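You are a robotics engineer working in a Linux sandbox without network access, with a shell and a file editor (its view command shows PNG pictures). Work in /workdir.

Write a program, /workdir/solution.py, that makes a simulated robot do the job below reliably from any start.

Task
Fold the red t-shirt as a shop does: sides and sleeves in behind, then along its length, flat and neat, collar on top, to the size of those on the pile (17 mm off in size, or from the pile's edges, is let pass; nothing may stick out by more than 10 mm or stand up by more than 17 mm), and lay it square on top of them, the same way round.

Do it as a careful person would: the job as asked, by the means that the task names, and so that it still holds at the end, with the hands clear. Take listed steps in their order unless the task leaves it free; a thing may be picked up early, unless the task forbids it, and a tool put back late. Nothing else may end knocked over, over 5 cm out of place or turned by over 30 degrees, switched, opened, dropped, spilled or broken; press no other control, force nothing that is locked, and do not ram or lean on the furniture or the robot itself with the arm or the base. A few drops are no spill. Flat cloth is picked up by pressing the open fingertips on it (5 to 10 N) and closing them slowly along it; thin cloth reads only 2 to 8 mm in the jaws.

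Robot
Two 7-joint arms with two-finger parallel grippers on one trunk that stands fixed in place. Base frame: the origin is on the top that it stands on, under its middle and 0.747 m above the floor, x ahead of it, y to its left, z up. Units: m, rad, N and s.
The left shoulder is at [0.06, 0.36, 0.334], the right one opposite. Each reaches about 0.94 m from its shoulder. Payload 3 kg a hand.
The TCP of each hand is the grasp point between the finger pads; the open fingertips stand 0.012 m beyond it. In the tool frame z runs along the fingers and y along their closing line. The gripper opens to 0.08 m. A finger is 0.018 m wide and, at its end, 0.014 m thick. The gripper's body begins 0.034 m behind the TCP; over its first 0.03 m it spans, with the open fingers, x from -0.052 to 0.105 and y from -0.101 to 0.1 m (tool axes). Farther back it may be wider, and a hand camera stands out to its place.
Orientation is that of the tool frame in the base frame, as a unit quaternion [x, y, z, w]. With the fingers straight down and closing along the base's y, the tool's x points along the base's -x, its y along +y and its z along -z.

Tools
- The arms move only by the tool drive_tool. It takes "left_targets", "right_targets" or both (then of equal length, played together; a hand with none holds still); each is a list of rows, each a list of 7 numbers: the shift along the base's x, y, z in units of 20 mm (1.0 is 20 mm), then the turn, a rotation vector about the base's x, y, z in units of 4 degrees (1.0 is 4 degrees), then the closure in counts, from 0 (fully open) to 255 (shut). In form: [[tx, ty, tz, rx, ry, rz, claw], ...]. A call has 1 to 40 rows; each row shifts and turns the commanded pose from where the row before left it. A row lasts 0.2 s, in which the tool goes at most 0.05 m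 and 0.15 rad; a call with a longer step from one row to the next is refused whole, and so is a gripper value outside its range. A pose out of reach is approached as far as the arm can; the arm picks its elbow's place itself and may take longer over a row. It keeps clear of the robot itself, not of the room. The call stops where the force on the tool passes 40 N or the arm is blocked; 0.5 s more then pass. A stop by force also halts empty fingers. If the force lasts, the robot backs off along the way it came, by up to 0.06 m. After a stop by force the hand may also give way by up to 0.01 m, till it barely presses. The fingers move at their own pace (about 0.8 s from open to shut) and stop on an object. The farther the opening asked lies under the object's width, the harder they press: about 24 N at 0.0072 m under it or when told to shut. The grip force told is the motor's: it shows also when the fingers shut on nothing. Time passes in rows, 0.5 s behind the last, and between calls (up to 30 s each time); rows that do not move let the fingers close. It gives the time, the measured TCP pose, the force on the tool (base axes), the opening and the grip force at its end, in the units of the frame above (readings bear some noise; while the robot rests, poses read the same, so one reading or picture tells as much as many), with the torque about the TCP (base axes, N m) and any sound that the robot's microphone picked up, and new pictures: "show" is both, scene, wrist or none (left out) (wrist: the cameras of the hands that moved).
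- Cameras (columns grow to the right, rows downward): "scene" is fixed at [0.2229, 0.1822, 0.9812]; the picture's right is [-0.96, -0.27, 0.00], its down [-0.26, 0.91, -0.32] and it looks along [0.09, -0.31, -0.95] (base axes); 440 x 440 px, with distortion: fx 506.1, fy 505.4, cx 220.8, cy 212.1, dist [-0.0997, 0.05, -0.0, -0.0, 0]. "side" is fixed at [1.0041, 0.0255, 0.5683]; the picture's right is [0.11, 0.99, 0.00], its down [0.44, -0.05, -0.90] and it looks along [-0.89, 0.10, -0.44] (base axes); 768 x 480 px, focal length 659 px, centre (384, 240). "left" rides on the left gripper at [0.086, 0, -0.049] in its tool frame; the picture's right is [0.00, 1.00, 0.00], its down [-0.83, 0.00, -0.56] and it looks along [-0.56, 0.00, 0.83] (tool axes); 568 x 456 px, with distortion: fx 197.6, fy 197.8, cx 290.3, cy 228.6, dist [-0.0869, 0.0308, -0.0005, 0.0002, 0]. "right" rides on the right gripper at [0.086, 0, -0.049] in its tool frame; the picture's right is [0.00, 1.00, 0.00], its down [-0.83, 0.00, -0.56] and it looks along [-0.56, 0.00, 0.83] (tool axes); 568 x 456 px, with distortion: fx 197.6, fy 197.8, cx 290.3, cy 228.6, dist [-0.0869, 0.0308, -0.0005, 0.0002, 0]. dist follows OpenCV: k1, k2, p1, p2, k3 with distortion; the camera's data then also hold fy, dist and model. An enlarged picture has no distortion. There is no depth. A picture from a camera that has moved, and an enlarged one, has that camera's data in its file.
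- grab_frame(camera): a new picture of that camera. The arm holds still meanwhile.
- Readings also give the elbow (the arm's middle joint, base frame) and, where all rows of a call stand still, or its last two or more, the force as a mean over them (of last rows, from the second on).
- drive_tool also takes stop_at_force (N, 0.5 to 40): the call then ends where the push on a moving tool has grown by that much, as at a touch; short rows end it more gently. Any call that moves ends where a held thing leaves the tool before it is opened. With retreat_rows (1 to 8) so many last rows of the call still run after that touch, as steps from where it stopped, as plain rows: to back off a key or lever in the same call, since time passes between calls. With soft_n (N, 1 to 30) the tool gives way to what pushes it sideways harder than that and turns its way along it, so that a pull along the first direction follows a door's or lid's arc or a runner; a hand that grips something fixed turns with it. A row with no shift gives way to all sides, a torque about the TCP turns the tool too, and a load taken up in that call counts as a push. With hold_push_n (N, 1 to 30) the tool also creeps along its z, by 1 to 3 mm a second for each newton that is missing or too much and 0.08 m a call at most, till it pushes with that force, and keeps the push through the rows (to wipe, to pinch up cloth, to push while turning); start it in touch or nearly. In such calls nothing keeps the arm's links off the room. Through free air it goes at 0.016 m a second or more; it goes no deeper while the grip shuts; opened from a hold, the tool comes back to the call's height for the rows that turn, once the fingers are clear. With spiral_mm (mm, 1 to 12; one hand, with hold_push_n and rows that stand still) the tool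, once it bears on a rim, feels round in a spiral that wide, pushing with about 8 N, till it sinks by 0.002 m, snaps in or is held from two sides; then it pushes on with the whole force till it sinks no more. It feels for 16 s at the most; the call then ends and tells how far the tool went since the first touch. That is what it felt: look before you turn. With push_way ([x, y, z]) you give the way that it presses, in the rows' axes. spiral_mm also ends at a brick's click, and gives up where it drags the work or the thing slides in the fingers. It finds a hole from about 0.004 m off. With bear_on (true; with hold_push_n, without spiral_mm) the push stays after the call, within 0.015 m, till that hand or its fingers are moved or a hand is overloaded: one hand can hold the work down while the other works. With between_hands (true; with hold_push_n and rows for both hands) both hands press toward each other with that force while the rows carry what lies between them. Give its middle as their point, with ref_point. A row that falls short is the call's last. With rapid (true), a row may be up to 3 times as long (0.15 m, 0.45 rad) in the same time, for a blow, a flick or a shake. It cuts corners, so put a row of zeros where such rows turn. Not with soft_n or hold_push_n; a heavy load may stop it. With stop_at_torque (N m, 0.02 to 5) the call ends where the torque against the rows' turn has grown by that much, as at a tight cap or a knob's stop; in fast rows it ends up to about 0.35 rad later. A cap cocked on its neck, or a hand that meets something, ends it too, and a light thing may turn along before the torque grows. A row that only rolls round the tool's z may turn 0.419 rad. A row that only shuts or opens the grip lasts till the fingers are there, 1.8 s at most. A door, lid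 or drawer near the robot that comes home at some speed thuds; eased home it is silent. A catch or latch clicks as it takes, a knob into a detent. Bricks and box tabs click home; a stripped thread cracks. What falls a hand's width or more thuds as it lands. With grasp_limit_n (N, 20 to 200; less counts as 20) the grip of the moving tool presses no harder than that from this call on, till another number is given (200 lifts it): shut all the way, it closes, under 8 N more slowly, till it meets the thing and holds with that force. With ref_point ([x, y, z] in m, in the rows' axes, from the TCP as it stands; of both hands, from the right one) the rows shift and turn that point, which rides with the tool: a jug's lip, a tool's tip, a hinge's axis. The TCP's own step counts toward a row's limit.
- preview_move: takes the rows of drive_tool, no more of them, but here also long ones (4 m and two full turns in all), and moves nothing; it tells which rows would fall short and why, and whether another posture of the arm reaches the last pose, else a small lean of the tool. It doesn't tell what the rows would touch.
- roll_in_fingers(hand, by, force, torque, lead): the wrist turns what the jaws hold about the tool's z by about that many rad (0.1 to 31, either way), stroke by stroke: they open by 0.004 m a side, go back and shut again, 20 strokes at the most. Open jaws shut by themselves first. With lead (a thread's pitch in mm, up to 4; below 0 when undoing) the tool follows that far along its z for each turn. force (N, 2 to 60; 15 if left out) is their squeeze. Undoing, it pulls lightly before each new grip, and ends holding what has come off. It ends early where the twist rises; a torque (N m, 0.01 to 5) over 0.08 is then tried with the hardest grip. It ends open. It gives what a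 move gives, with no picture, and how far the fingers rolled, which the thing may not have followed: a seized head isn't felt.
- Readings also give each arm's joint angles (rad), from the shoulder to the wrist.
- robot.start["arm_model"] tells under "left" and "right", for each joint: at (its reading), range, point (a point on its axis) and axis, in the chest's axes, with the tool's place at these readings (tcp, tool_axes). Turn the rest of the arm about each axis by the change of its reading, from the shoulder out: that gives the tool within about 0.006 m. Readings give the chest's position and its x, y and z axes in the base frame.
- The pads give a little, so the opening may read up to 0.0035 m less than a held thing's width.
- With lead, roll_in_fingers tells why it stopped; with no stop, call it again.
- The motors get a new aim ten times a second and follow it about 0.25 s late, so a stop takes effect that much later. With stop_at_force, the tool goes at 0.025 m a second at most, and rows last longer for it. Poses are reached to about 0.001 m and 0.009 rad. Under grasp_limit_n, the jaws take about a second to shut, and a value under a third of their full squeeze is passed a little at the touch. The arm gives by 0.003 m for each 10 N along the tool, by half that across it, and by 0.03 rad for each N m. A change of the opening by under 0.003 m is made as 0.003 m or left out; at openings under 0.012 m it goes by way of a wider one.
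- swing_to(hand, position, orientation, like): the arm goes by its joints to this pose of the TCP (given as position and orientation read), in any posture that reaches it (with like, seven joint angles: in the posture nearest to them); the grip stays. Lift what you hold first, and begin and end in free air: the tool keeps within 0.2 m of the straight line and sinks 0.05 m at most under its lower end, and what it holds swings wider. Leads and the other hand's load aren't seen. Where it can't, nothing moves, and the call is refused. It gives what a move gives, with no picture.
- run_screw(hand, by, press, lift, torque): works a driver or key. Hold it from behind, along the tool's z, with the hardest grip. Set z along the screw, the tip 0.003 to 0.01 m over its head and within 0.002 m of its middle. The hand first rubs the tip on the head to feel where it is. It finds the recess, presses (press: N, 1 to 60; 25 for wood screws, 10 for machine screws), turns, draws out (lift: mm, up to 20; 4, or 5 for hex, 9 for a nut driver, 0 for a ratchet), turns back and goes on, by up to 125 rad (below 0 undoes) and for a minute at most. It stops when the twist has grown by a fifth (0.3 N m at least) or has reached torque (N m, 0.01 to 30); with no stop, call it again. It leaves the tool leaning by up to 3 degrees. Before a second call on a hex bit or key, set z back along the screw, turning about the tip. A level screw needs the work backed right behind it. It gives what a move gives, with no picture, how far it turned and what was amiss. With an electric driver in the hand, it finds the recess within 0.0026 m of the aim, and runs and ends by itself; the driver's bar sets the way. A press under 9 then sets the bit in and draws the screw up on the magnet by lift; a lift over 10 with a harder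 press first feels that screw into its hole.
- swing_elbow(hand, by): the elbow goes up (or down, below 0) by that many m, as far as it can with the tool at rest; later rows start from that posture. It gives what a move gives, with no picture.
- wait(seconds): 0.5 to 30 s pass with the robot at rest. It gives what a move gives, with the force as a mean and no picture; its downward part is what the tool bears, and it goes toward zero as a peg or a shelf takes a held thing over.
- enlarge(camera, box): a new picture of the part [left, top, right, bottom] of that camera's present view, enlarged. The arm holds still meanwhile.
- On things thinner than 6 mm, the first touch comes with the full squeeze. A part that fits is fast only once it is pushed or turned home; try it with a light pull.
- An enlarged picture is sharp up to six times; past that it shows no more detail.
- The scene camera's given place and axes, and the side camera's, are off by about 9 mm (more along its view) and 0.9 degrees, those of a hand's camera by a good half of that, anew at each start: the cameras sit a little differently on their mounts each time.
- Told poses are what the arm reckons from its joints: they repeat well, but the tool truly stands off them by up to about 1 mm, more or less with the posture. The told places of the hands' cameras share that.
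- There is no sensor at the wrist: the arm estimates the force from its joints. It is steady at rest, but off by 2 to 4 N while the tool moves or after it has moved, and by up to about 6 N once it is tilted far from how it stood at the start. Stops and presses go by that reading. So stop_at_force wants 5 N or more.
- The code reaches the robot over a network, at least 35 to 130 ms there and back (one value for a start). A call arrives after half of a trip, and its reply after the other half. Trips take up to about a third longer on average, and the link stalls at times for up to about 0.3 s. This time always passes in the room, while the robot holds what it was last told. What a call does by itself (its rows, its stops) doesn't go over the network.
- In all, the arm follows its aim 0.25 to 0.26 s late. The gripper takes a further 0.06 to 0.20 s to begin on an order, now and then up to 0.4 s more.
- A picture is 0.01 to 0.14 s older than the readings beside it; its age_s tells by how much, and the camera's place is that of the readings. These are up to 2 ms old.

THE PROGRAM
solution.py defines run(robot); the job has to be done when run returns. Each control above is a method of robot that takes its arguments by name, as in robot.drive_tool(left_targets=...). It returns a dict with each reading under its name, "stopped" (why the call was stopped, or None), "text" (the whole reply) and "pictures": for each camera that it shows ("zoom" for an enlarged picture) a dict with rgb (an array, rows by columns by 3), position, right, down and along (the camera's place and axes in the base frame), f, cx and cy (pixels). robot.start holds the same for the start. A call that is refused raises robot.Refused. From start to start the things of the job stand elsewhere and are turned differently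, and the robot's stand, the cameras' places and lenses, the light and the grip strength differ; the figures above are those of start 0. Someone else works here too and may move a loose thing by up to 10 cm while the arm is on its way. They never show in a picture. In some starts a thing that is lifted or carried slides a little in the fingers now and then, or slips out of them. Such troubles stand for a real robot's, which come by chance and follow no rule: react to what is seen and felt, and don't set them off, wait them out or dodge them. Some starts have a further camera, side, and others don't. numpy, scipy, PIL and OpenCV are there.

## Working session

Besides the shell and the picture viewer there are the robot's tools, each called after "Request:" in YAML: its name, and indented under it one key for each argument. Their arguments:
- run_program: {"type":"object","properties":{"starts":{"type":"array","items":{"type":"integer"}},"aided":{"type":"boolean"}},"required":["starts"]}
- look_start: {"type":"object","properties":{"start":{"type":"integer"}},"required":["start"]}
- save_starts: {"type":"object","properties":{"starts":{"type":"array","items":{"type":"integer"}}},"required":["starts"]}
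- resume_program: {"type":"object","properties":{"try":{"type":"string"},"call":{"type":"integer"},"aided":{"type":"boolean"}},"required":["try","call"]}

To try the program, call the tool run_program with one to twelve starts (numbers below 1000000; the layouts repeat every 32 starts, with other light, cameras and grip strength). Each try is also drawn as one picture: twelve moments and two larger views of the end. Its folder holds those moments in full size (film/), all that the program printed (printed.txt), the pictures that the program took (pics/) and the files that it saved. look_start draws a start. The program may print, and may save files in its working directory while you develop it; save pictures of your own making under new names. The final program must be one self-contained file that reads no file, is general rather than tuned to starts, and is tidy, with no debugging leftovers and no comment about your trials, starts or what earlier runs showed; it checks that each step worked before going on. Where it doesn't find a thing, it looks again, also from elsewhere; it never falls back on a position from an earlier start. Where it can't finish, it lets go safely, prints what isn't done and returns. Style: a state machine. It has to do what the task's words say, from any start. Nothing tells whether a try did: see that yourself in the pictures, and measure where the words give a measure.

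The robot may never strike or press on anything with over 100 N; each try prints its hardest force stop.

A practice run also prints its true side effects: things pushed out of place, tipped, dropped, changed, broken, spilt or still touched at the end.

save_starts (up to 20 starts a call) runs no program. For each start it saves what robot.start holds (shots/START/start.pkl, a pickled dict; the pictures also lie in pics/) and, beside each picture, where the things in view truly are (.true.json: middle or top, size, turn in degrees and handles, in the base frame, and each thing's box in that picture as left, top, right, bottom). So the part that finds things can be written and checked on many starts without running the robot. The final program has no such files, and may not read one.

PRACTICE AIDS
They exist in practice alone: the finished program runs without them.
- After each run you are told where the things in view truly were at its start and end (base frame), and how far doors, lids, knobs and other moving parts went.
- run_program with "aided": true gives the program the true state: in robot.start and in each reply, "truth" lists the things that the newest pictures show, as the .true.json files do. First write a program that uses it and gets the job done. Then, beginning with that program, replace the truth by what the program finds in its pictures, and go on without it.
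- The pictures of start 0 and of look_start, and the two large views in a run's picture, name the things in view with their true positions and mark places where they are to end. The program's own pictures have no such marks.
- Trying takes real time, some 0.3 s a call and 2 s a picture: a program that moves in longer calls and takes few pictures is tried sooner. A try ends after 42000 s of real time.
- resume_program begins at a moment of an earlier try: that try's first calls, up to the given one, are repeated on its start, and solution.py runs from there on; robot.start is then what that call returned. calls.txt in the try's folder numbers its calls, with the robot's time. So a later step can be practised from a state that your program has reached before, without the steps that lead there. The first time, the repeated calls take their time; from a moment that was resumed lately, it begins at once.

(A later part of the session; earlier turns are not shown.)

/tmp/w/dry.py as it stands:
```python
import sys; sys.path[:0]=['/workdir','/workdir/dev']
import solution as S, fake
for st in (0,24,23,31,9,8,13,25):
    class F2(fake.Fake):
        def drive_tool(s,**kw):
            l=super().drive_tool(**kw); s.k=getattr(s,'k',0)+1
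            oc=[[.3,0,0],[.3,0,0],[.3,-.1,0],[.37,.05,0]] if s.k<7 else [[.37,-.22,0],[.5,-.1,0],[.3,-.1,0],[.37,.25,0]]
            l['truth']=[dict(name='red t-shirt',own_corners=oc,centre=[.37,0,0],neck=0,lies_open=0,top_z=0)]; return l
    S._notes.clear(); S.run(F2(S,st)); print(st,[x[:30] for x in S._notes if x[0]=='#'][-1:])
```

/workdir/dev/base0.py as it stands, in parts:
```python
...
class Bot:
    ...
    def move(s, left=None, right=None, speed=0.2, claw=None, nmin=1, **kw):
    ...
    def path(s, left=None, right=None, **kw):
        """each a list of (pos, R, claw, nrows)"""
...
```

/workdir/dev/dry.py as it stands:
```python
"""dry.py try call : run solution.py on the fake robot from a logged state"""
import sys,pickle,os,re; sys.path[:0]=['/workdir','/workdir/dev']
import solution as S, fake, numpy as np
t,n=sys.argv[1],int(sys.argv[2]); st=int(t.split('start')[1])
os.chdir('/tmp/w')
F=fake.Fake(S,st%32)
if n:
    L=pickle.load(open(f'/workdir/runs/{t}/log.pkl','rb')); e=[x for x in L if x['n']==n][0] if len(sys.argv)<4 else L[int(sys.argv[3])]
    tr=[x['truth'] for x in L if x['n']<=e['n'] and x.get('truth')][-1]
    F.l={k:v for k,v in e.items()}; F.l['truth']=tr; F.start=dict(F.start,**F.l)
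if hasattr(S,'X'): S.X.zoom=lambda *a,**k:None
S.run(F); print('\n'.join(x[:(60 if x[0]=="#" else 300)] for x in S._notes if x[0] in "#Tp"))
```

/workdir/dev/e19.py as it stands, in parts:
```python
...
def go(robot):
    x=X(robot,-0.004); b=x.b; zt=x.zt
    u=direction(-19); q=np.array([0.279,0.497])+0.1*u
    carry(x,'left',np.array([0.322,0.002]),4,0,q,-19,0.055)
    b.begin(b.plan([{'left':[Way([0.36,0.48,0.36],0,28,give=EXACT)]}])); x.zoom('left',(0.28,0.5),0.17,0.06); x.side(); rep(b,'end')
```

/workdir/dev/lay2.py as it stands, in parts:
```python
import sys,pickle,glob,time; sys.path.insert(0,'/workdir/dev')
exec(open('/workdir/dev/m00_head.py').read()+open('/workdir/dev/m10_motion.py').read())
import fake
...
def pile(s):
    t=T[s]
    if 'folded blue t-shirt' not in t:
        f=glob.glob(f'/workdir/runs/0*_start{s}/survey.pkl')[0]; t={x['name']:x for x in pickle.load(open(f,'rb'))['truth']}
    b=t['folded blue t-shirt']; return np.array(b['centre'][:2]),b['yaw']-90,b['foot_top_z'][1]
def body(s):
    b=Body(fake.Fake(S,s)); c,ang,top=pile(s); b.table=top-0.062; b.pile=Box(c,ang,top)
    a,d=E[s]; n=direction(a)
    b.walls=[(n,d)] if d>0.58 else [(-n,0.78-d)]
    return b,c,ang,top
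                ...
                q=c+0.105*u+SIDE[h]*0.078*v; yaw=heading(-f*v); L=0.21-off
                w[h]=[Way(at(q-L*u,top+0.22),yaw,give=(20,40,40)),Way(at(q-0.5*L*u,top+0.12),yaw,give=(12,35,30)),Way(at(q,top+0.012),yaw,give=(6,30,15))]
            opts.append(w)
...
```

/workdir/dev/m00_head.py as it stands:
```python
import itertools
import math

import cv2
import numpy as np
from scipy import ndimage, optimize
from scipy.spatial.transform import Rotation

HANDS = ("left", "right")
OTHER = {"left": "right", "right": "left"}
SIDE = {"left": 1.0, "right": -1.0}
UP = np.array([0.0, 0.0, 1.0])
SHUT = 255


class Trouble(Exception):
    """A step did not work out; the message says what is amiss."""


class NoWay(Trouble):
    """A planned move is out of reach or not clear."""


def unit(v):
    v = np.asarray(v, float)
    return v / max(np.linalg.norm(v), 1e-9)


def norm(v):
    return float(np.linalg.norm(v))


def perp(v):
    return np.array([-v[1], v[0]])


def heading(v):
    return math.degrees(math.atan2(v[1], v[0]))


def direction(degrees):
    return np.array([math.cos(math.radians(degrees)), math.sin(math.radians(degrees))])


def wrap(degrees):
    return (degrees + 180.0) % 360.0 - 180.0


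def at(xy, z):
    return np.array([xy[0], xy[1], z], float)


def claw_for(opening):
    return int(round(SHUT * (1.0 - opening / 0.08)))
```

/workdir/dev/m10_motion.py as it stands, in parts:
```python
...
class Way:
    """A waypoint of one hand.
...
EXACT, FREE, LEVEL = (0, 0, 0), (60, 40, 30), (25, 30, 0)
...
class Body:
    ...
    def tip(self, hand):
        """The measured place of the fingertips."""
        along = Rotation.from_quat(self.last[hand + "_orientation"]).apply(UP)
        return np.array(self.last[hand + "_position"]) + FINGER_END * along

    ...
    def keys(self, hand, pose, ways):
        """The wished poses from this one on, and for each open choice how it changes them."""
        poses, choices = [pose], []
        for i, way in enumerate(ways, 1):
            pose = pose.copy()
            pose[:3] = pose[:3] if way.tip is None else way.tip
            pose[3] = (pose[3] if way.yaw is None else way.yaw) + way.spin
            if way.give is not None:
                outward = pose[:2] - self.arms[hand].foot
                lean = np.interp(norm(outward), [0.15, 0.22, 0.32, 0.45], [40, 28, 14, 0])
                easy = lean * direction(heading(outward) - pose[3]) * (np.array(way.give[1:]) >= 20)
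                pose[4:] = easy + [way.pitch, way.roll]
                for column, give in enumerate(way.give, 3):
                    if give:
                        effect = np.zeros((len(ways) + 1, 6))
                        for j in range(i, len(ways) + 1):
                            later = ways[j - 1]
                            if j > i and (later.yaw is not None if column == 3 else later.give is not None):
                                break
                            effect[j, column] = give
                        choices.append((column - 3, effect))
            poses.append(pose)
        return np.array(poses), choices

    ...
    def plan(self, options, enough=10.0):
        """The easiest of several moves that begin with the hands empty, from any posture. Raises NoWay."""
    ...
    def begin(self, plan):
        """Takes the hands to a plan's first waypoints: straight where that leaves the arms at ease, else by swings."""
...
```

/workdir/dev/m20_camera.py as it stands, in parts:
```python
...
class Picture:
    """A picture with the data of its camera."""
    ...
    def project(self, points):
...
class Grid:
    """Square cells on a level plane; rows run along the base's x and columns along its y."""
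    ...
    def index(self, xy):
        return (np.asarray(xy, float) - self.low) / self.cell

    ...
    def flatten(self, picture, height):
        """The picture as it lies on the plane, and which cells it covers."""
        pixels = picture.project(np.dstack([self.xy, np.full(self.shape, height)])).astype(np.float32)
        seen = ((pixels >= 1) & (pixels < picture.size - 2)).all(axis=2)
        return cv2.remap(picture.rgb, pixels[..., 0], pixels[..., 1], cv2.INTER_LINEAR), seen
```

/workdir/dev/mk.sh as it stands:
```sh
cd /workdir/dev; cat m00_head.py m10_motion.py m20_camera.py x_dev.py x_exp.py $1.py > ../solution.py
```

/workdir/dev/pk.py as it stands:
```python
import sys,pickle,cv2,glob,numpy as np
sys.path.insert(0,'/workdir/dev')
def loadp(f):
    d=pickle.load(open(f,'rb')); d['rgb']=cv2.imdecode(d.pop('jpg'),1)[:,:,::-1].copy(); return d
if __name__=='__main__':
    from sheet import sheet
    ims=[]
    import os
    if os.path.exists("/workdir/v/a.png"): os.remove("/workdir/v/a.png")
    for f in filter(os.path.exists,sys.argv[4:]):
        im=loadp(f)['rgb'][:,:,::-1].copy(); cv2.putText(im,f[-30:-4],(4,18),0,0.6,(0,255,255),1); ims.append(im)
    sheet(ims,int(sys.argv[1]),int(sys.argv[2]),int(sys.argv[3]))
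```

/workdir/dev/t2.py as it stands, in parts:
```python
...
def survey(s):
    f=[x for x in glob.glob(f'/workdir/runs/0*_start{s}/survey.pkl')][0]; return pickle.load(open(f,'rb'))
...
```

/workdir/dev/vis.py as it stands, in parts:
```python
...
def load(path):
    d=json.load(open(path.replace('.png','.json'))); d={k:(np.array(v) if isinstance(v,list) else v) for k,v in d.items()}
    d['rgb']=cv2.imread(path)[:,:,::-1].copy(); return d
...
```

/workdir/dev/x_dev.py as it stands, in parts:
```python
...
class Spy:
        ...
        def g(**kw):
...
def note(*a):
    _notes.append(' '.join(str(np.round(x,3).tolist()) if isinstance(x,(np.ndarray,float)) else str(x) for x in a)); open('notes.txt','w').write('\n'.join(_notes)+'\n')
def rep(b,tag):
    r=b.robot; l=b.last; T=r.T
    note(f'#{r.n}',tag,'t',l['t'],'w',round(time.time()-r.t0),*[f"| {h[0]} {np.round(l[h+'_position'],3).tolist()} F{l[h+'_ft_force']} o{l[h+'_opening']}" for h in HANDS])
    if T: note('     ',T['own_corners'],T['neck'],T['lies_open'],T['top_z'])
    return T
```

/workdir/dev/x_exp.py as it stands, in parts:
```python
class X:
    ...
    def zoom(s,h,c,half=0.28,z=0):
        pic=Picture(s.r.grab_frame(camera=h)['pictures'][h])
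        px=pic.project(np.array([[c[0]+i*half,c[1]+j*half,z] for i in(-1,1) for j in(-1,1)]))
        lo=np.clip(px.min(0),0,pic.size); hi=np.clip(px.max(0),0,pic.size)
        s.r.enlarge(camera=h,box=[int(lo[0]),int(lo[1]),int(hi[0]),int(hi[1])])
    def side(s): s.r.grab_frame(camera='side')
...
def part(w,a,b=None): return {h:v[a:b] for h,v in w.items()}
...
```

View /workdir/v/a.png

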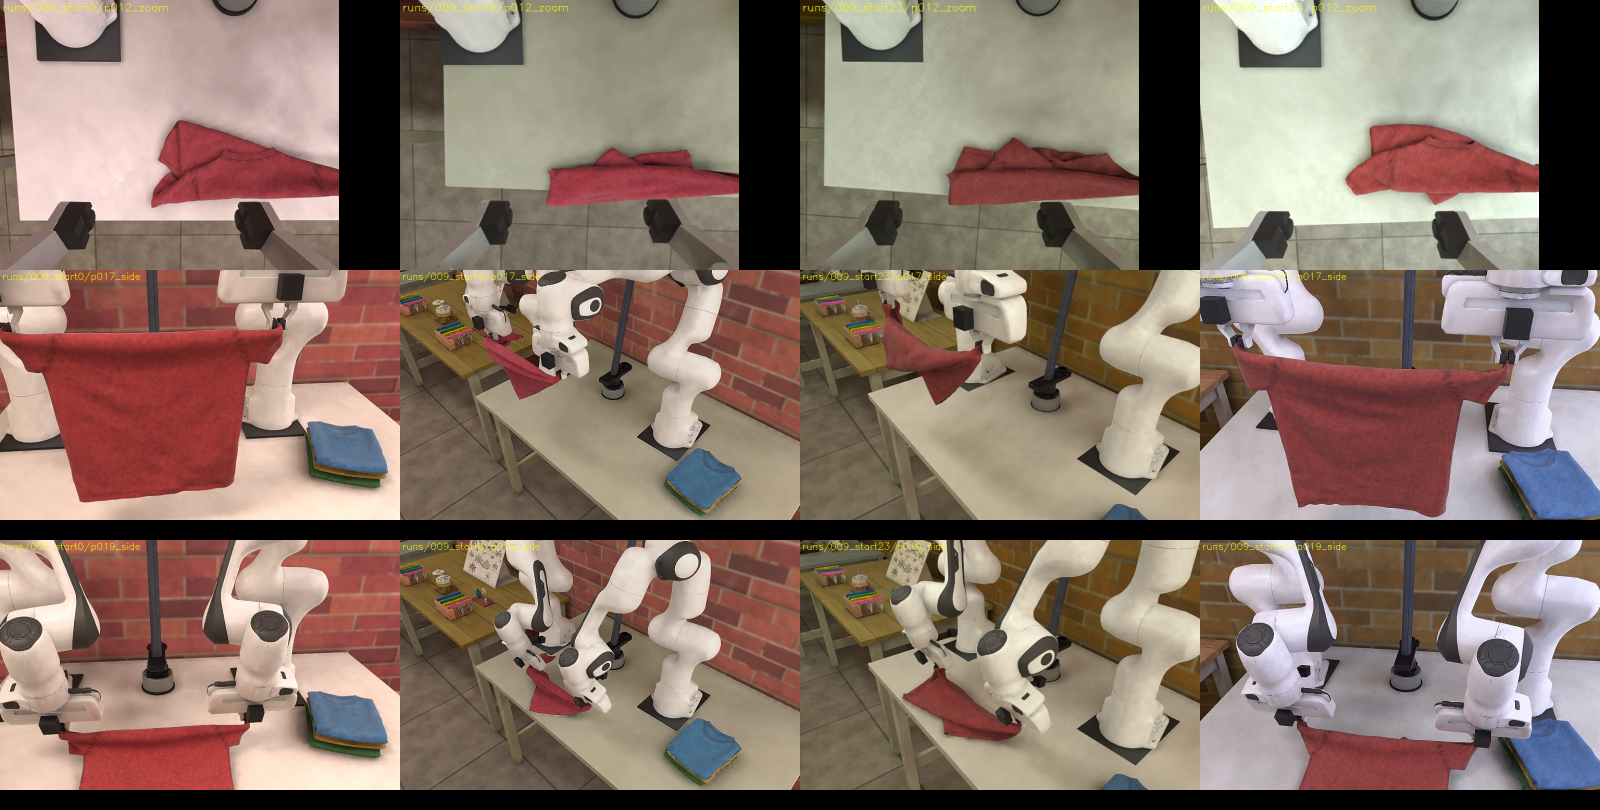

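```bash
cd /workdir
python3 - <<'E'
s=open('dev/lay2.py').read()
a=s.index("    if 'folded blue"); b=s.index("    b=t['folded blue")
s=s[:a]+"    if s in (5,18,29): return {5:(np.array([.17,-.13]),-177,.057),18:(np.array([.22,-.13]),-147,.055),29:(np.array([.25,-.21]),-165,.061)}[s]\n"+s[b:]
s=s.replace("w[h]=[Way(at(q-L*u,top+0.22),yaw,give=(20,40,40)),Way(at(q-0.5*L*u,top+0.12),yaw,give=(12,35,30)),Way(at(q,top+0.012),yaw,give=(6,30,15))]",
"w[h]=[Way(at(q-L*u,top+0.22),yaw,give=(20,40,40)),Way(at(q-0.5*L*u,top+0.12),yaw,give=(12,35,30)),Way(at(q,top+0.012),yaw,give=(6,30,20))]")
open('dev/lay2.py','w').write(s)
s=open('dev/m10_motion.py').read()
s=s.replace("[0.15, 0.22, 0.32, 0.45], [40, 28, 14, 0])","[0.15, 0.22, 0.32, 0.45, 0.7, 0.8, 0.9], [40, 28, 14, 0, 0, -15, -45])")
open('dev/m10_motion.py','w').write(s)
E
python3 dev/lay2.py
```

```text
0 [0.28 0.5 ] ['0: 20 opt1 [[7, -12, 2], [1, -19, 6]] [[-24, 3, 43], [-2, 14, 7]]'] 1.0
1 [0.22 0.57] ['0.08: 16 opt2 [[0, 21, -4], [0, 6, -6]] [[-16, -23, -32], [1, -40, -13]]'] 2.5
2 [0.4  0.42] ['0: 1 opt0 [[0, -21, 1], [0, -4, -2]] [[-2, -20, -14], [0, -19, -1]]'] 0.1
3 [0.33 0.4 ] ['0: 7 opt1 [[-2, -53, 4], [0, -17, 3]] [[-17, -13, 16], [0, 16, 4]]'] 0.1
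4 [ 0.34 -0.42] ['0: 3 opt0 [[1, -22, 10], [3, 5, 23]] [[-2, -1, 8], [0, -27, -16]]'] 0.1
5 [ 0.17 -0.13] not enough room for the left arm near [ 0.06 -0.06  0.24] 4.4
6 [0.31 0.25] ['0: 1 opt0 [[4, 12, 47], [1, 4, 15]] [[2, -17, 8], [1, -9, 1]]'] 0.1
7 [ 0.37 -0.51] ['0: 35 opt0 [[-41, -18, -53], [-2, -19, -10]] [[4, 4, 6], [1, -11, -16]]'] 0.6
8 [0.23 0.56] ['0.04: 38 opt1 [[-15, -5, -27], [0, -18, -1]] [[-19, 6, 45], [0, 12, 21]]'] 1.7
9 [0.19 0.57] ['0.08: 30 opt0 [[-7, -18, -14], [0, -10, 11]] [[-22, -28, -42], [1, -43, -18]]'] 2.3
10 [0.3  0.53] ['0: 13 opt1 [[-1, 0, -4], [1, -7, 2]] [[-22, 18, 41], [-2, 26, -4]]'] 0.2
11 [0.19 0.57] not enough reach for the right arm near [0.31 0.51 0.07] 4.1
12 [ 0.38 -0.52] ['0.04: 0 opt0 [[0, -40, -36], [0, -28, -10]] [[0, 0, 1], [0, -9, -17]]'] 0.9
13 [0.27 0.46] ['0: 30 opt1 [[5, -18, 5], [1, -22, 7]] [[-20, -9, 42], [-2, 13, 6]]'] 0.9
14 [0.32 0.49] ['0: 34 opt0 [[-4, -6, -14], [0, -15, -5]] [[-19, 11, -44], [1, -7, -10]]'] 0.4
15 [0.19 0.53] ['0.08: 29 opt1 [[6, -20, -33], [0, -26, -1]] [[-22, -1, 46], [0, 0, 24]]'] 2.6
16 [0.31 0.45] ['0: 29 opt0 [[-18, -16, 40], [0, -3, 3]] [[-30, -3, -39], [-1, -20, 5]]'] 0.4
17 [0.41 0.48] ['0: 11 opt0 [[-3, 6, -9], [0, -7, -2]] [[-10, -10, -59], [0, -17, -10]]'] 0.1
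18 [ 0.22 -0.13] ['0: 15 opt0 [[1, -8, 7], [0, 16, 2]] [[1, -8, -5], [-12, -38, -36]]'] 0.1
19 [ 0.21 -0.52] not enough room for the left arm near [ 0.08 -0.51  0.21] 3.9
20 [ 0.3  -0.46] ['0: 4 opt0 [[0, -33, -26], [-1, -34, 15]] [[0, -4, -6], [-3, -43, -17]]'] 0.1
21 [ 0.18 -0.59] not enough reach for the left arm near [ 0.07 -0.53  0.18] 3.6
22 [0.29 0.5 ] ['0: 17 opt1 [[-14, 3, -18], [0, -18, -5]] [[-13, 9, 42], [0, 16, 7]]'] 0.3
23 [0.35 0.54] not enough reach for the right arm near [0.46 0.47 0.11] 4.1
24 [0.29 0.45] ['0: 17 opt1 [[6, -14, 1], [1, -22, 6]] [[-21, -11, 40], [-2, 12, 8]]'] 1.0
25 [0.3  0.39] ['0: 17 opt2 [[-13, 23, -37], [0, 8, -10]] [[12, -14, -17], [0, -23, 9]]'] 0.3
26 [ 0.24 -0.58] not enough reach for the left arm near [ 0.11 -0.56  0.28] 2.9
27 [0.3  0.27] ['0: 1 opt0 [[1, 9, 55], [0, -4, 17]] [[0, -10, 6], [0, -10, 3]]'] 0.1
28 [0.39 0.37] ['0: 1 opt0 [[1, -28, -2], [0, -15, 2]] [[-2, -17, -17], [0, -8, 1]]'] 0.1
29 [ 0.25 -0.21] not enough reach for the right arm near [ 0.17 -0.31  0.09] 3.9
30 [0.39 0.39] ['0: 2 opt0 [[0, -25, -6], [0, -2, -3]] [[-4, -9, -23], [-1, -17, -8]]'] 0.1
31 [0.38 0.42] ['0: 2 opt0 [[-1, -16, 2], [0, -3, -4]] [[-6, -8, -28], [-1, -18, -2]]'] 0.1
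```

```bash
cd /workdir; cat > dev/e20.py <<'E'
def go(robot):
    x=X(robot,-0.004); b=x.b; h='left'
    def look(tag):
        b.begin(b.plan([{h:[Way([0.36,0.48,0.36],0,28,give=EXACT)]}])); x.zoom(h,(0.28,0.5),0.17,0.06); x.side(); rep(b,tag)
        note([ (t['centre'],t.get('yaw')) for t in x.r.log[-1]['truth']])
    def twist(c,yaw,by,shift=(0,0)):
        c=np.array(c)
        P=b.plan([{h:[Way(at(c,0.16),yaw,give=(3,20,0),claw=claw_for(0.07)),Way(at(c,0.075)),Way(at(c+shift,0.075),spin=by),Way(at(c+shift,0.13))]}])
        note('plan',P.cost,np.array([[v.yaw,v.pitch,v.roll] for v in P.ways[h]]).round())
        b.begin(P); b.move(part(P.ways,0,2)); rep(b,'down')
        b.move({h:[Way(rows=5)]},hold_push_n=5); rep(b,'pressed')
        b.move({h:[Way(b.tip(h)+at(shift,-0.001),spin=by,rows=3)]}); x.side(); rep(b,'turned')
        b.move({h:[Way(b.tip(h)+0.06*UP)]})
    twist((0.295,0.49),45,-10); look('a')
    twist((0.295,0.49),60,-60); look('b')
E
sh dev/mk.sh e20; python3 dev/dry.py 027_start0 13 | grep -v '^#'
```

```text
plan 0.148 [[45.0, 23.0, 0.0], [45.0, 23.0, 0.0], [35.0, 23.0, 0.0], [35.0, 23.0, 0.0]]
plan 0.458 [[60.0, 25.0, 0.0], [60.0, 25.0, 0.0], [-0.0, 25.0, 0.0], [-0.0, 25.0, 0.0]]
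```

Request:
resume_program:
  try: "027_start0"
  call: 67
  aided: true

```text
start 0: the program ran to its end; ended at 192 s after 20 calls; force stops 0; side effects: none; picture: runs/028_start0/film.png
truly, at the start (base frame, m): red t-shirt middle [0.292, 0.045, 0.014], its own corners (two of the hem, then the upper outer ends) [[0.328, 0.087, -0.004], [0.291, 0.038, -0.006], [0.236, 0.087, -0.006], [0.38, -0.041, -0.006]], the middle of its top edge [0.265, -0.006, -0.005], 22% lying open; folded blue t-shirt middle [0.279, 0.497, 0.045], turned 71.0 degrees; folded yellow t-shirt middle [0.271, 0.503, 0.023], turned 72.0 degrees; folded green t-shirt middle [0.275, 0.494, 0.003], turned 70.0 degrees
truly, at the end (base frame, m): red t-shirt middle [0.291, 0.494, 0.074], its own corners (two of the hem, then the upper outer ends) [[0.226, 0.609, 0.057], [0.267, 0.507, 0.062], [0.289, 0.524, 0.082], [0.253, 0.486, 0.08]], the middle of its top edge [0.251, 0.569, 0.097], 22% lying open; folded blue t-shirt middle [0.279, 0.497, 0.045], turned 71.0 degrees; folded yellow t-shirt middle [0.271, 0.503, 0.023], turned 72.0 degrees; folded green t-shirt middle [0.275, 0.494, 0.003], turned 70.0 degrees
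```

```bash
cd /workdir; cut -c1-130 runs/028_start0/notes.txt; python3 dev/pk.py 3 420 330 runs/028_start0/p*zoom.pkl runs/028_start0/p*side.pkl
```

```text
plan 0.148 [[45.0, 23.0, 0.0], [45.0, 23.0, 0.0], [35.0, 23.0, 0.0], [35.0, 23.0, 0.0]]
#2 down t 176.1 w 7 | l [0.298, 0.493, 0.088] F[-1.1, 2.3, 4.0] o0.0702 | r [0.425, -0.2, 0.37] F[-1.1, -1.2, -1.5] o0.0335
      [[0.181, 0.548, 0.057], [0.265, 0.497, 0.058], [0.268, 0.51, 0.073], [0.27, 0.463, 0.079]] [0.21, 0.516, 0.095] 0.21 0.095
#3 pressed t 177.7 w 29 | l [0.298, 0.493, 0.087] F[-0.2, 2.0, 3.9] o0.0702 | r [0.425, -0.2, 0.37] F[-1.1, -1.1, -1.5] o0.0335
      [[0.181, 0.548, 0.057], [0.265, 0.497, 0.058], [0.268, 0.51, 0.072], [0.27, 0.463, 0.079]] [0.211, 0.515, 0.095] 0.21 0.095
#5 turned t 178.9 w 47 | l [0.299, 0.492, 0.085] F[-1.5, 2.5, 4.7] o0.0702 | r [0.425, -0.2, 0.37] F[-1.1, -1.1, -1.5] o0.0335
      [[0.181, 0.548, 0.057], [0.266, 0.497, 0.059], [0.271, 0.512, 0.072], [0.269, 0.463, 0.078]] [0.215, 0.522, 0.094] 0.21 0.09
#10 a t 181.7 w 61 | l [0.365, 0.48, 0.369] F[0.3, 1.5, 2.7] o0.0702 | r [0.425, -0.2, 0.37] F[-1.4, -0.1, -1.6] o0.0335
      [[0.181, 0.548, 0.057], [0.265, 0.498, 0.062], [0.268, 0.511, 0.085], [0.268, 0.462, 0.08]] [0.206, 0.518, 0.091] 0.22 0.1
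[([0.292, 0.492, 0.074], None), ([0.279, 0.497, 0.045], 71.0), ([0.271, 0.503, 0.023], 72.0), ([0.275, 0.494, 0.003], 70.0)]
plan 0.458 [[60.0, 25.0, 0.0], [60.0, 25.0, 0.0], [-0.0, 25.0, 0.0], [-0.0, 25.0, 0.0]]
#12 down t 185.4 w 67 | l [0.297, 0.495, 0.085] F[-0.7, 2.7, 5.0] o0.0702 | r [0.425, -0.2, 0.37] F[-0.8, -1.2, -1.8] o0.0335
      [[0.181, 0.548, 0.057], [0.266, 0.497, 0.058], [0.268, 0.512, 0.068], [0.268, 0.464, 0.078]] [0.211, 0.518, 0.093] 0.22 0.09
#13 pressed t 187.0 w 84 | l [0.297, 0.495, 0.085] F[-1.3, 2.4, 5.0] o0.0702 | r [0.425, -0.2, 0.37] F[-0.9, -1.2, -2.0] o0.0335
      [[0.181, 0.548, 0.057], [0.266, 0.497, 0.058], [0.268, 0.511, 0.068], [0.268, 0.464, 0.078]] [0.212, 0.518, 0.093] 0.22 0.09
#15 turned t 189.2 w 115 | l [0.3, 0.49, 0.084] F[1.0, 3.2, 3.8] o0.0702 | r [0.425, -0.2, 0.37] F[-0.8, -1.2, -2.0] o0.0335
      [[0.227, 0.606, 0.063], [0.267, 0.506, 0.06], [0.294, 0.524, 0.069], [0.257, 0.488, 0.079]] [0.264, 0.565, 0.097] 0.21 0.1
#20 b t 192.0 w 131 | l [0.365, 0.48, 0.37] F[0.8, 2.7, -0.2] o0.0702 | r [0.425, -0.2, 0.37] F[-0.7, -1.2, -1.2] o0.0335
      [[0.226, 0.609, 0.057], [0.267, 0.507, 0.062], [0.289, 0.524, 0.082], [0.253, 0.486, 0.08]] [0.251, 0.569, 0.097] 0.22 0.1
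[([0.291, 0.494, 0.074], None), ([0.279, 0.497, 0.045], 71.0), ([0.271, 0.503, 0.023], 72.0), ([0.275, 0.494, 0.003], 70.0)]
```

View /workdir/v/a.png

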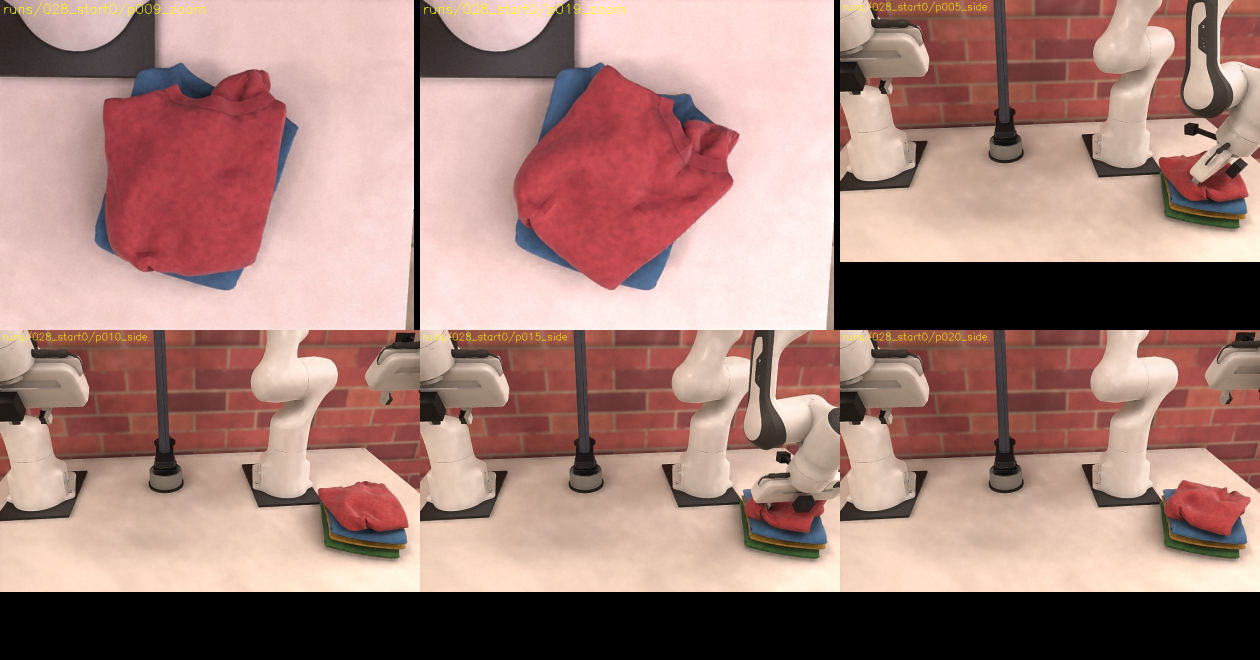

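```bash
cd /workdir
ls runs/020_start0 runs/019_start0 | head -40; cat > /tmp/w/tpl.py <<'E'
import sys,glob; sys.path.insert(0,'/workdir/dev')
exec(open('/workdir/dev/m00_head.py').read()+open('/workdir/dev/m20_camera.py').read())
from pk import loadp
ims=[]
for f in sorted(glob.glob('/workdir/runs/020_start0/p*zoom.pkl'))[:2]:
    pic=Picture(loadp(f)); o=np.array([.118,.002]); u=direction(7.6)
    a,c=np.meshgrid(np.arange(-0.03,0.47,0.0008),np.arange(-0.28,0.28,0.0008),indexing='ij')
    xy=o+a[...,None]*u+c[...,None]*perp(u); px=pic.project(np.dstack([xy,np.full(a.shape,-0.004)])).astype(np.float32)
    im=cv2.remap(pic.rgb,px[...,0],px[...,1],cv2.INTER_LINEAR)[:,:,::-1].copy()
    m=((im[...,2].astype(int)>1.6*im[...,1])).astype(np.uint8); C=max(cv2.findContours(m,0,1)[0],key=len); P=cv2.approxPolyDP(C,4,True)[:,0]
    print([(round(-0.03+p[1]*.0008,3),round(-0.28+p[0]*.0008,3)) for p in P.tolist()]); cv2.polylines(im,[P],True,(0,255,0),1); ims.append(im)
cv2.imwrite('/workdir/v/a.png',np.hstack(ims))
E
python3 /tmp/w/tpl.py
```

```text
runs/019_start0:
calls.txt
film.png
log.pkl
notes.txt
p001_left.pkl
p005_left.pkl
p005_right.pkl
p007_side.pkl
p008_scene.pkl
p011_left.pkl
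p012_zoom.pkl
p013_right.pkl
p014_zoom.pkl
p015_side.pkl
printed.txt
solution.py

runs/020_start0:
calls.txt
film.png
log.pkl
notes.txt
p001_scene.pkl
p004_left.pkl
p005_zoom.pkl
p006_right.pkl
p007_zoom.pkl
p008_side.pkl
printed.txt
solution.py
[(-0.004, -0.157), (0.008, -0.155), (0.019, -0.164), (0.254, -0.17), (0.249, -0.215), (0.284, -0.233), (0.324, -0.265), (0.332, -0.263), (0.376, -0.192), (0.423, -0.073), (0.437, -0.057), (0.424, -0.029), (0.42, -0.006), (0.425, 0.042), (0.433, 0.052), (0.419, 0.069), (0.38, 0.154), (0.359, 0.188), (0.344, 0.191), (0.316, 0.186), (0.253, 0.166), (0.236, 0.154), (0.064, 0.151), (0.022, 0.146), (0.008, 0.123), (0.008, 0.113), (-0.007, 0.082)]
[(0.016, 0.158), (0.004, 0.143), (0.003, 0.126), (-0.012, 0.09), (-0.01, -0.141), (0.018, -0.15), (0.249, -0.162), (0.244, -0.198), (0.323, -0.25), (0.367, -0.182), (0.414, -0.067), (0.429, -0.049), (0.421, -0.038), (0.412, 0.001), (0.416, 0.041), (0.424, 0.058), (0.409, 0.075), (0.348, 0.202), (0.247, 0.175), (0.237, 0.17), (0.237, 0.158), (0.035, 0.154), (0.027, 0.159)]
```

View /workdir/v/a.png

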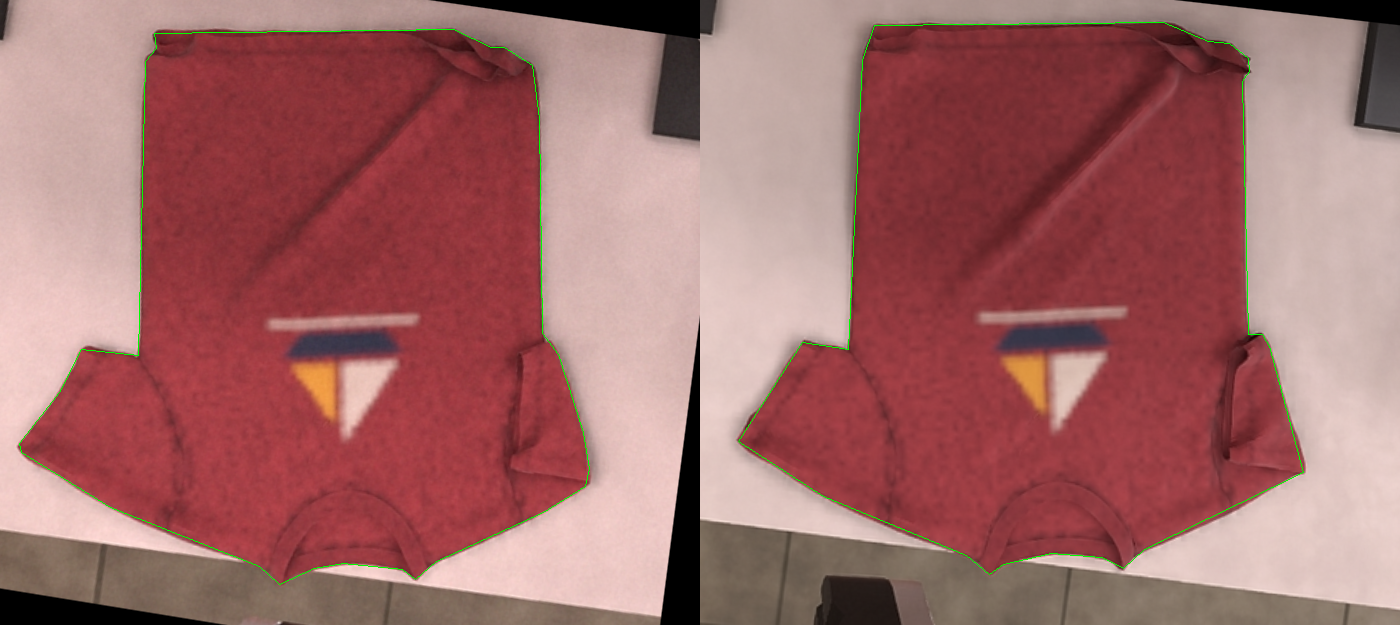

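```bash
cd /workdir; cat > /tmp/w/col.py <<'E'
import sys,glob,pickle; sys.path.insert(0,'/workdir/dev')
exec(open('/workdir/dev/m00_head.py').read()+open('/workdir/dev/m20_camera.py').read())
np.set_printoptions(precision=2,suppress=True,linewidth=170)
T=pickle.load(open('/workdir/dev/truth0.pkl','rb'))
out={'red':[],'blue':[],'table':[]}
for s in range(32):
    P=pickle.load(open(glob.glob(f'/workdir/runs/0*_start{s}/survey.pkl')[0],'rb'))['pictures']
    for h in HANDS:
        pic=Picture(P[h]); g=Grid((0.1,-0.3),(0.35,0.3),0.004); rgb,seen=g.flatten(pic,0); v=rgb[seen].astype(float); w=np.median(v[v[:,1]>np.percentile(v[:,1],60)],0); out['table'].append(w)
        for k,n in (('red','red t-shirt'),('blue','folded blue t-shirt')):
            if n in T[s]:
                c=np.array(T[s][n]['centre']); g=Grid(c[:2]-0.04,c[:2]+0.04,0.004); rgb,seen=g.flatten(pic,c[2]+0.01)
                if seen.all(): out[k].append(np.median(rgb.reshape(-1,3),0)/w)
for k,v in out.items():
    v=np.array(v); f=np.c_[v,v[:,0]/v[:,1],v[:,0]/v[:,2],v[:,1]/v[:,2]]; print(k,'R G B R/G R/B G/B'); print(np.percentile(f,[0,10,50,90,100],axis=0))
print({tuple(t['folded blue t-shirt']['size']) for t in T.values() if 'folded blue t-shirt' in t}, {n for t in T.values() for n in t})
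print(np.array([t['folded blue t-shirt']['foot_top_z'][1]-t['folded green t-shirt']['foot_top_z'][0] for t in T.values() if 'folded green t-shirt' in t and 'folded blue t-shirt' in t]).round(3).tolist())
E
python3 /tmp/w/col.py
```

```text
red R G B R/G R/B G/B
[[nan nan nan nan nan nan]
 [nan nan nan nan nan nan]
 [nan nan nan nan nan nan]
 [nan nan nan nan nan nan]
 [nan nan nan nan nan nan]]
blue R G B R/G R/B G/B
[[nan nan nan nan nan nan]
 [nan nan nan nan nan nan]
 [nan nan nan nan nan nan]
 [nan nan nan nan nan nan]
 [nan nan nan nan nan nan]]
table R G B R/G R/B G/B
[[nan nan nan nan nan nan]
 [nan nan nan nan nan nan]
 [nan nan nan nan nan nan]
 [nan nan nan nan nan nan]
 [nan nan nan nan nan nan]]
{(0.189, 0.229, 0.021)} {'folded green t-shirt', 'folded blue t-shirt', 'red t-shirt', 'folded yellow t-shirt'}
[0.065, 0.064, 0.065, 0.065, 0.065, 0.065, 0.064, 0.065, 0.065, 0.065, 0.065, 0.065, 0.065, 0.065, 0.065, 0.064, 0.065, 0.065, 0.065, 0.065, 0.065, 0.065, 0.065, 0.065, 0.064]
numpy/_core/fromnumeric.py:3860: RuntimeWarning: Mean of empty slice.
  return _methods._mean(a, axis=axis, dtype=dtype,
numpy/_core/_methods.py:136: RuntimeWarning: invalid value encountered in divide
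  ret = um.true_divide(
```

```bash
cd /workdir; sed -i 's/v\[:,1\]>np/v[:,1]>=np/' /tmp/w/col.py; python3 /tmp/w/col.py | head -18
```

```text
red R G B R/G R/B G/B
[[0.53 0.28 0.19 1.81 1.72 0.81]
 [0.61 0.29 0.25 1.86 1.82 0.9 ]
 [0.75 0.37 0.36 2.03 2.12 1.02]
 [0.88 0.43 0.44 2.22 2.65 1.32]
 [1.07 0.55 0.49 2.43 3.5  1.58]]
blue R G B R/G R/B G/B
[[0.27 0.39 0.56 0.62 0.4  0.63]
 [0.29 0.42 0.61 0.64 0.43 0.64]
 [0.37 0.55 0.83 0.7  0.48 0.69]
 [0.48 0.71 1.02 0.76 0.52 0.73]
 [0.54 0.82 1.2  0.77 0.55 0.77]]
table R G B R/G R/B G/B
[[146.   136.   123.     0.92   0.89   0.93]
 [165.4  157.3  152.6    0.98   1.03   1.  ]
 [206.   200.5  189.     1.03   1.09   1.07]
 [252.8  240.8  232.5    1.11   1.21   1.14]
 [255.   255.   255.     1.2    1.38   1.21]]
```

```bash
cd /workdir; cat > /tmp/w/q.py <<'E'
import sys; sys.path.insert(0,'/workdir/dev')
from lay2 import *
b,c,ang,top=body(0)
for D,z in ((0.23,0.35),(0.245,0.33)):
  for x0 in (0.10,0.12,0.14,0.16,0.18,0.2):
    for y0 in (0,45,90):
        w={h:[Way([0.32,SIDE[h]*D,0.01],-SIDE[h]*y0,give=(25,30,0)),Way([0.3,SIDE[h]*D,z+0.02],give=FREE),Way([x0,SIDE[h]*D,z],give=FREE),Way([x0+0.1,SIDE[h]*D,z-0.07],give=FREE),Way([x0+0.33,SIDE[h]*D,0.03],give=FREE)] for h in HANDS}
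        try: P=b.plan([w]); print(D,x0,y0,round(P.cost,1),[[round(v.yaw),round(v.pitch),round(v.roll)] for v in P.ways['left']])
        except NoWay as e: print(D,x0,y0,e)
E
python3 /tmp/w/q.py
```

```text
0.23 0.1 0 2.3 [[-1, 23, 0], [4, 18, -13], [4, 24, -35], [5, 27, -23], [5, 11, -4]]
0.23 0.1 45 2.1 [[-44, 20, 0], [-37, 22, 0], [-36, 37, -13], [-35, 35, 1], [-33, 11, 3]]
0.23 0.1 90 3.6 [[-82, 26, 0], [-88, 18, 8], [-87, 35, 14], [-82, 26, 24], [-79, 11, 6]]
0.23 0.12 0 2.0 [[0, 21, 0], [4, 17, -9], [3, 22, -33], [4, 25, -20], [5, 8, -3]]
0.23 0.12 45 1.8 [[-44, 21, 0], [-40, 21, 3], [-40, 39, -11], [-39, 32, 3], [-37, 9, 2]]
0.23 0.12 90 3.5 [[-82, 26, 0], [-89, 18, 9], [-88, 35, 18], [-82, 23, 24], [-79, 10, 4]]
0.23 0.14 0 1.9 [[-1, 21, 0], [2, 17, -8], [2, 23, -33], [3, 24, -17], [4, 7, -2]]
0.23 0.14 45 1.8 [[-44, 21, 0], [-42, 20, 5], [-42, 39, -8], [-40, 30, 4], [-38, 7, 1]]
0.23 0.14 90 3.6 [[-82, 26, 0], [-89, 18, 9], [-88, 32, 22], [-82, 20, 23], [-79, 9, 2]]
0.23 0.16 0 1.8 [[-1, 21, 0], [2, 17, -7], [2, 25, -29], [3, 23, -15], [4, 5, -2]]
0.23 0.16 45 1.7 [[-44, 20, 0], [-42, 19, 5], [-42, 37, -4], [-40, 27, 5], [-38, 6, 0]]
0.23 0.16 90 3.5 [[-82, 26, 0], [-89, 17, 9], [-86, 28, 24], [-79, 18, 22], [-75, 9, 0]]
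0.23 0.18 0 1.7 [[-1, 21, 0], [1, 17, -7], [1, 26, -25], [3, 22, -13], [4, 4, -2]]
0.23 0.18 45 1.6 [[-44, 20, 0], [-42, 19, 5], [-42, 35, -1], [-40, 25, 6], [-38, 5, 0]]
0.23 0.18 90 3.3 [[-82, 26, 0], [-89, 17, 10], [-87, 25, 24], [-81, 16, 21], [-77, 8, 0]]
0.23 0.2 0 1.6 [[-1, 21, 0], [1, 17, -7], [1, 25, -22], [3, 20, -11], [4, 4, -2]]
0.23 0.2 45 1.6 [[-44, 20, 0], [-42, 19, 5], [-42, 33, 2], [-40, 23, 6], [-38, 5, 0]]
0.23 0.2 90 3.3 [[-82, 26, 0], [-89, 17, 10], [-86, 22, 24], [-79, 14, 19], [-75, 8, -1]]
0.245 0.1 0 3.0 [[-6, 29, 0], [-6, 16, -14], [-18, 31, -34], [-16, 29, -22], [-14, 11, -3]]
0.245 0.1 45 2.4 [[-44, 23, 0], [-40, 28, 1], [-35, 43, -15], [-35, 39, 2], [-34, 13, 3]]
0.245 0.1 90 4.5 [[-81, 29, 0], [-90, 22, 7], [-87, 40, 16], [-83, 27, 26], [-80, 11, 7]]
0.245 0.12 0 2.1 [[-2, 25, 0], [4, 19, -9], [1, 27, -34], [2, 28, -18], [3, 9, -3]]
0.245 0.12 45 2.0 [[-44, 22, 0], [-41, 22, 4], [-41, 40, -10], [-39, 33, 5], [-37, 9, 3]]
0.245 0.12 90 4.4 [[-80, 29, 0], [-93, 22, 8], [-91, 35, 20], [-85, 23, 26], [-82, 10, 5]]
0.245 0.14 0 1.9 [[-2, 23, 0], [4, 20, -6], [4, 26, -32], [5, 26, -17], [6, 7, -2]]
0.245 0.14 45 1.8 [[-44, 22, 0], [-42, 21, 5], [-42, 41, -6], [-40, 31, 6], [-38, 7, 2]]
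0.245 0.14 90 4.3 [[-80, 29, 0], [-93, 22, 8], [-91, 32, 24], [-84, 20, 25], [-80, 10, 3]]
0.245 0.16 0 1.8 [[-2, 23, 0], [3, 20, -6], [4, 28, -29], [5, 25, -14], [6, 5, -2]]
0.245 0.16 45 1.8 [[-44, 22, 0], [-42, 21, 5], [-42, 40, -2], [-40, 28, 7], [-38, 6, 1]]
0.245 0.16 90 4.2 [[-80, 29, 0], [-93, 22, 8], [-90, 29, 27], [-83, 18, 24], [-79, 9, 1]]
0.245 0.18 0 1.8 [[-2, 24, 0], [3, 20, -6], [4, 29, -25], [5, 23, -12], [6, 4, -2]]
0.245 0.18 45 1.7 [[-44, 23, 0], [-44, 20, 6], [-44, 38, 1], [-41, 26, 7], [-40, 5, 0]]
0.245 0.18 90 4.3 [[-80, 29, 0], [-93, 22, 8], [-85, 30, 29], [-77, 16, 25], [-74, 8, 0]]
0.245 0.2 0 1.7 [[-2, 23, 0], [3, 20, -6], [3, 28, -21], [4, 22, -10], [5, 3, -1]]
0.245 0.2 45 1.7 [[-44, 22, 0], [-43, 21, 5], [-43, 34, 4], [-40, 23, 7], [-39, 4, 0]]
0.245 0.2 90 4.2 [[-80, 29, 0], [-93, 22, 8], [-90, 22, 27], [-83, 14, 21], [-79, 8, 0]]
```

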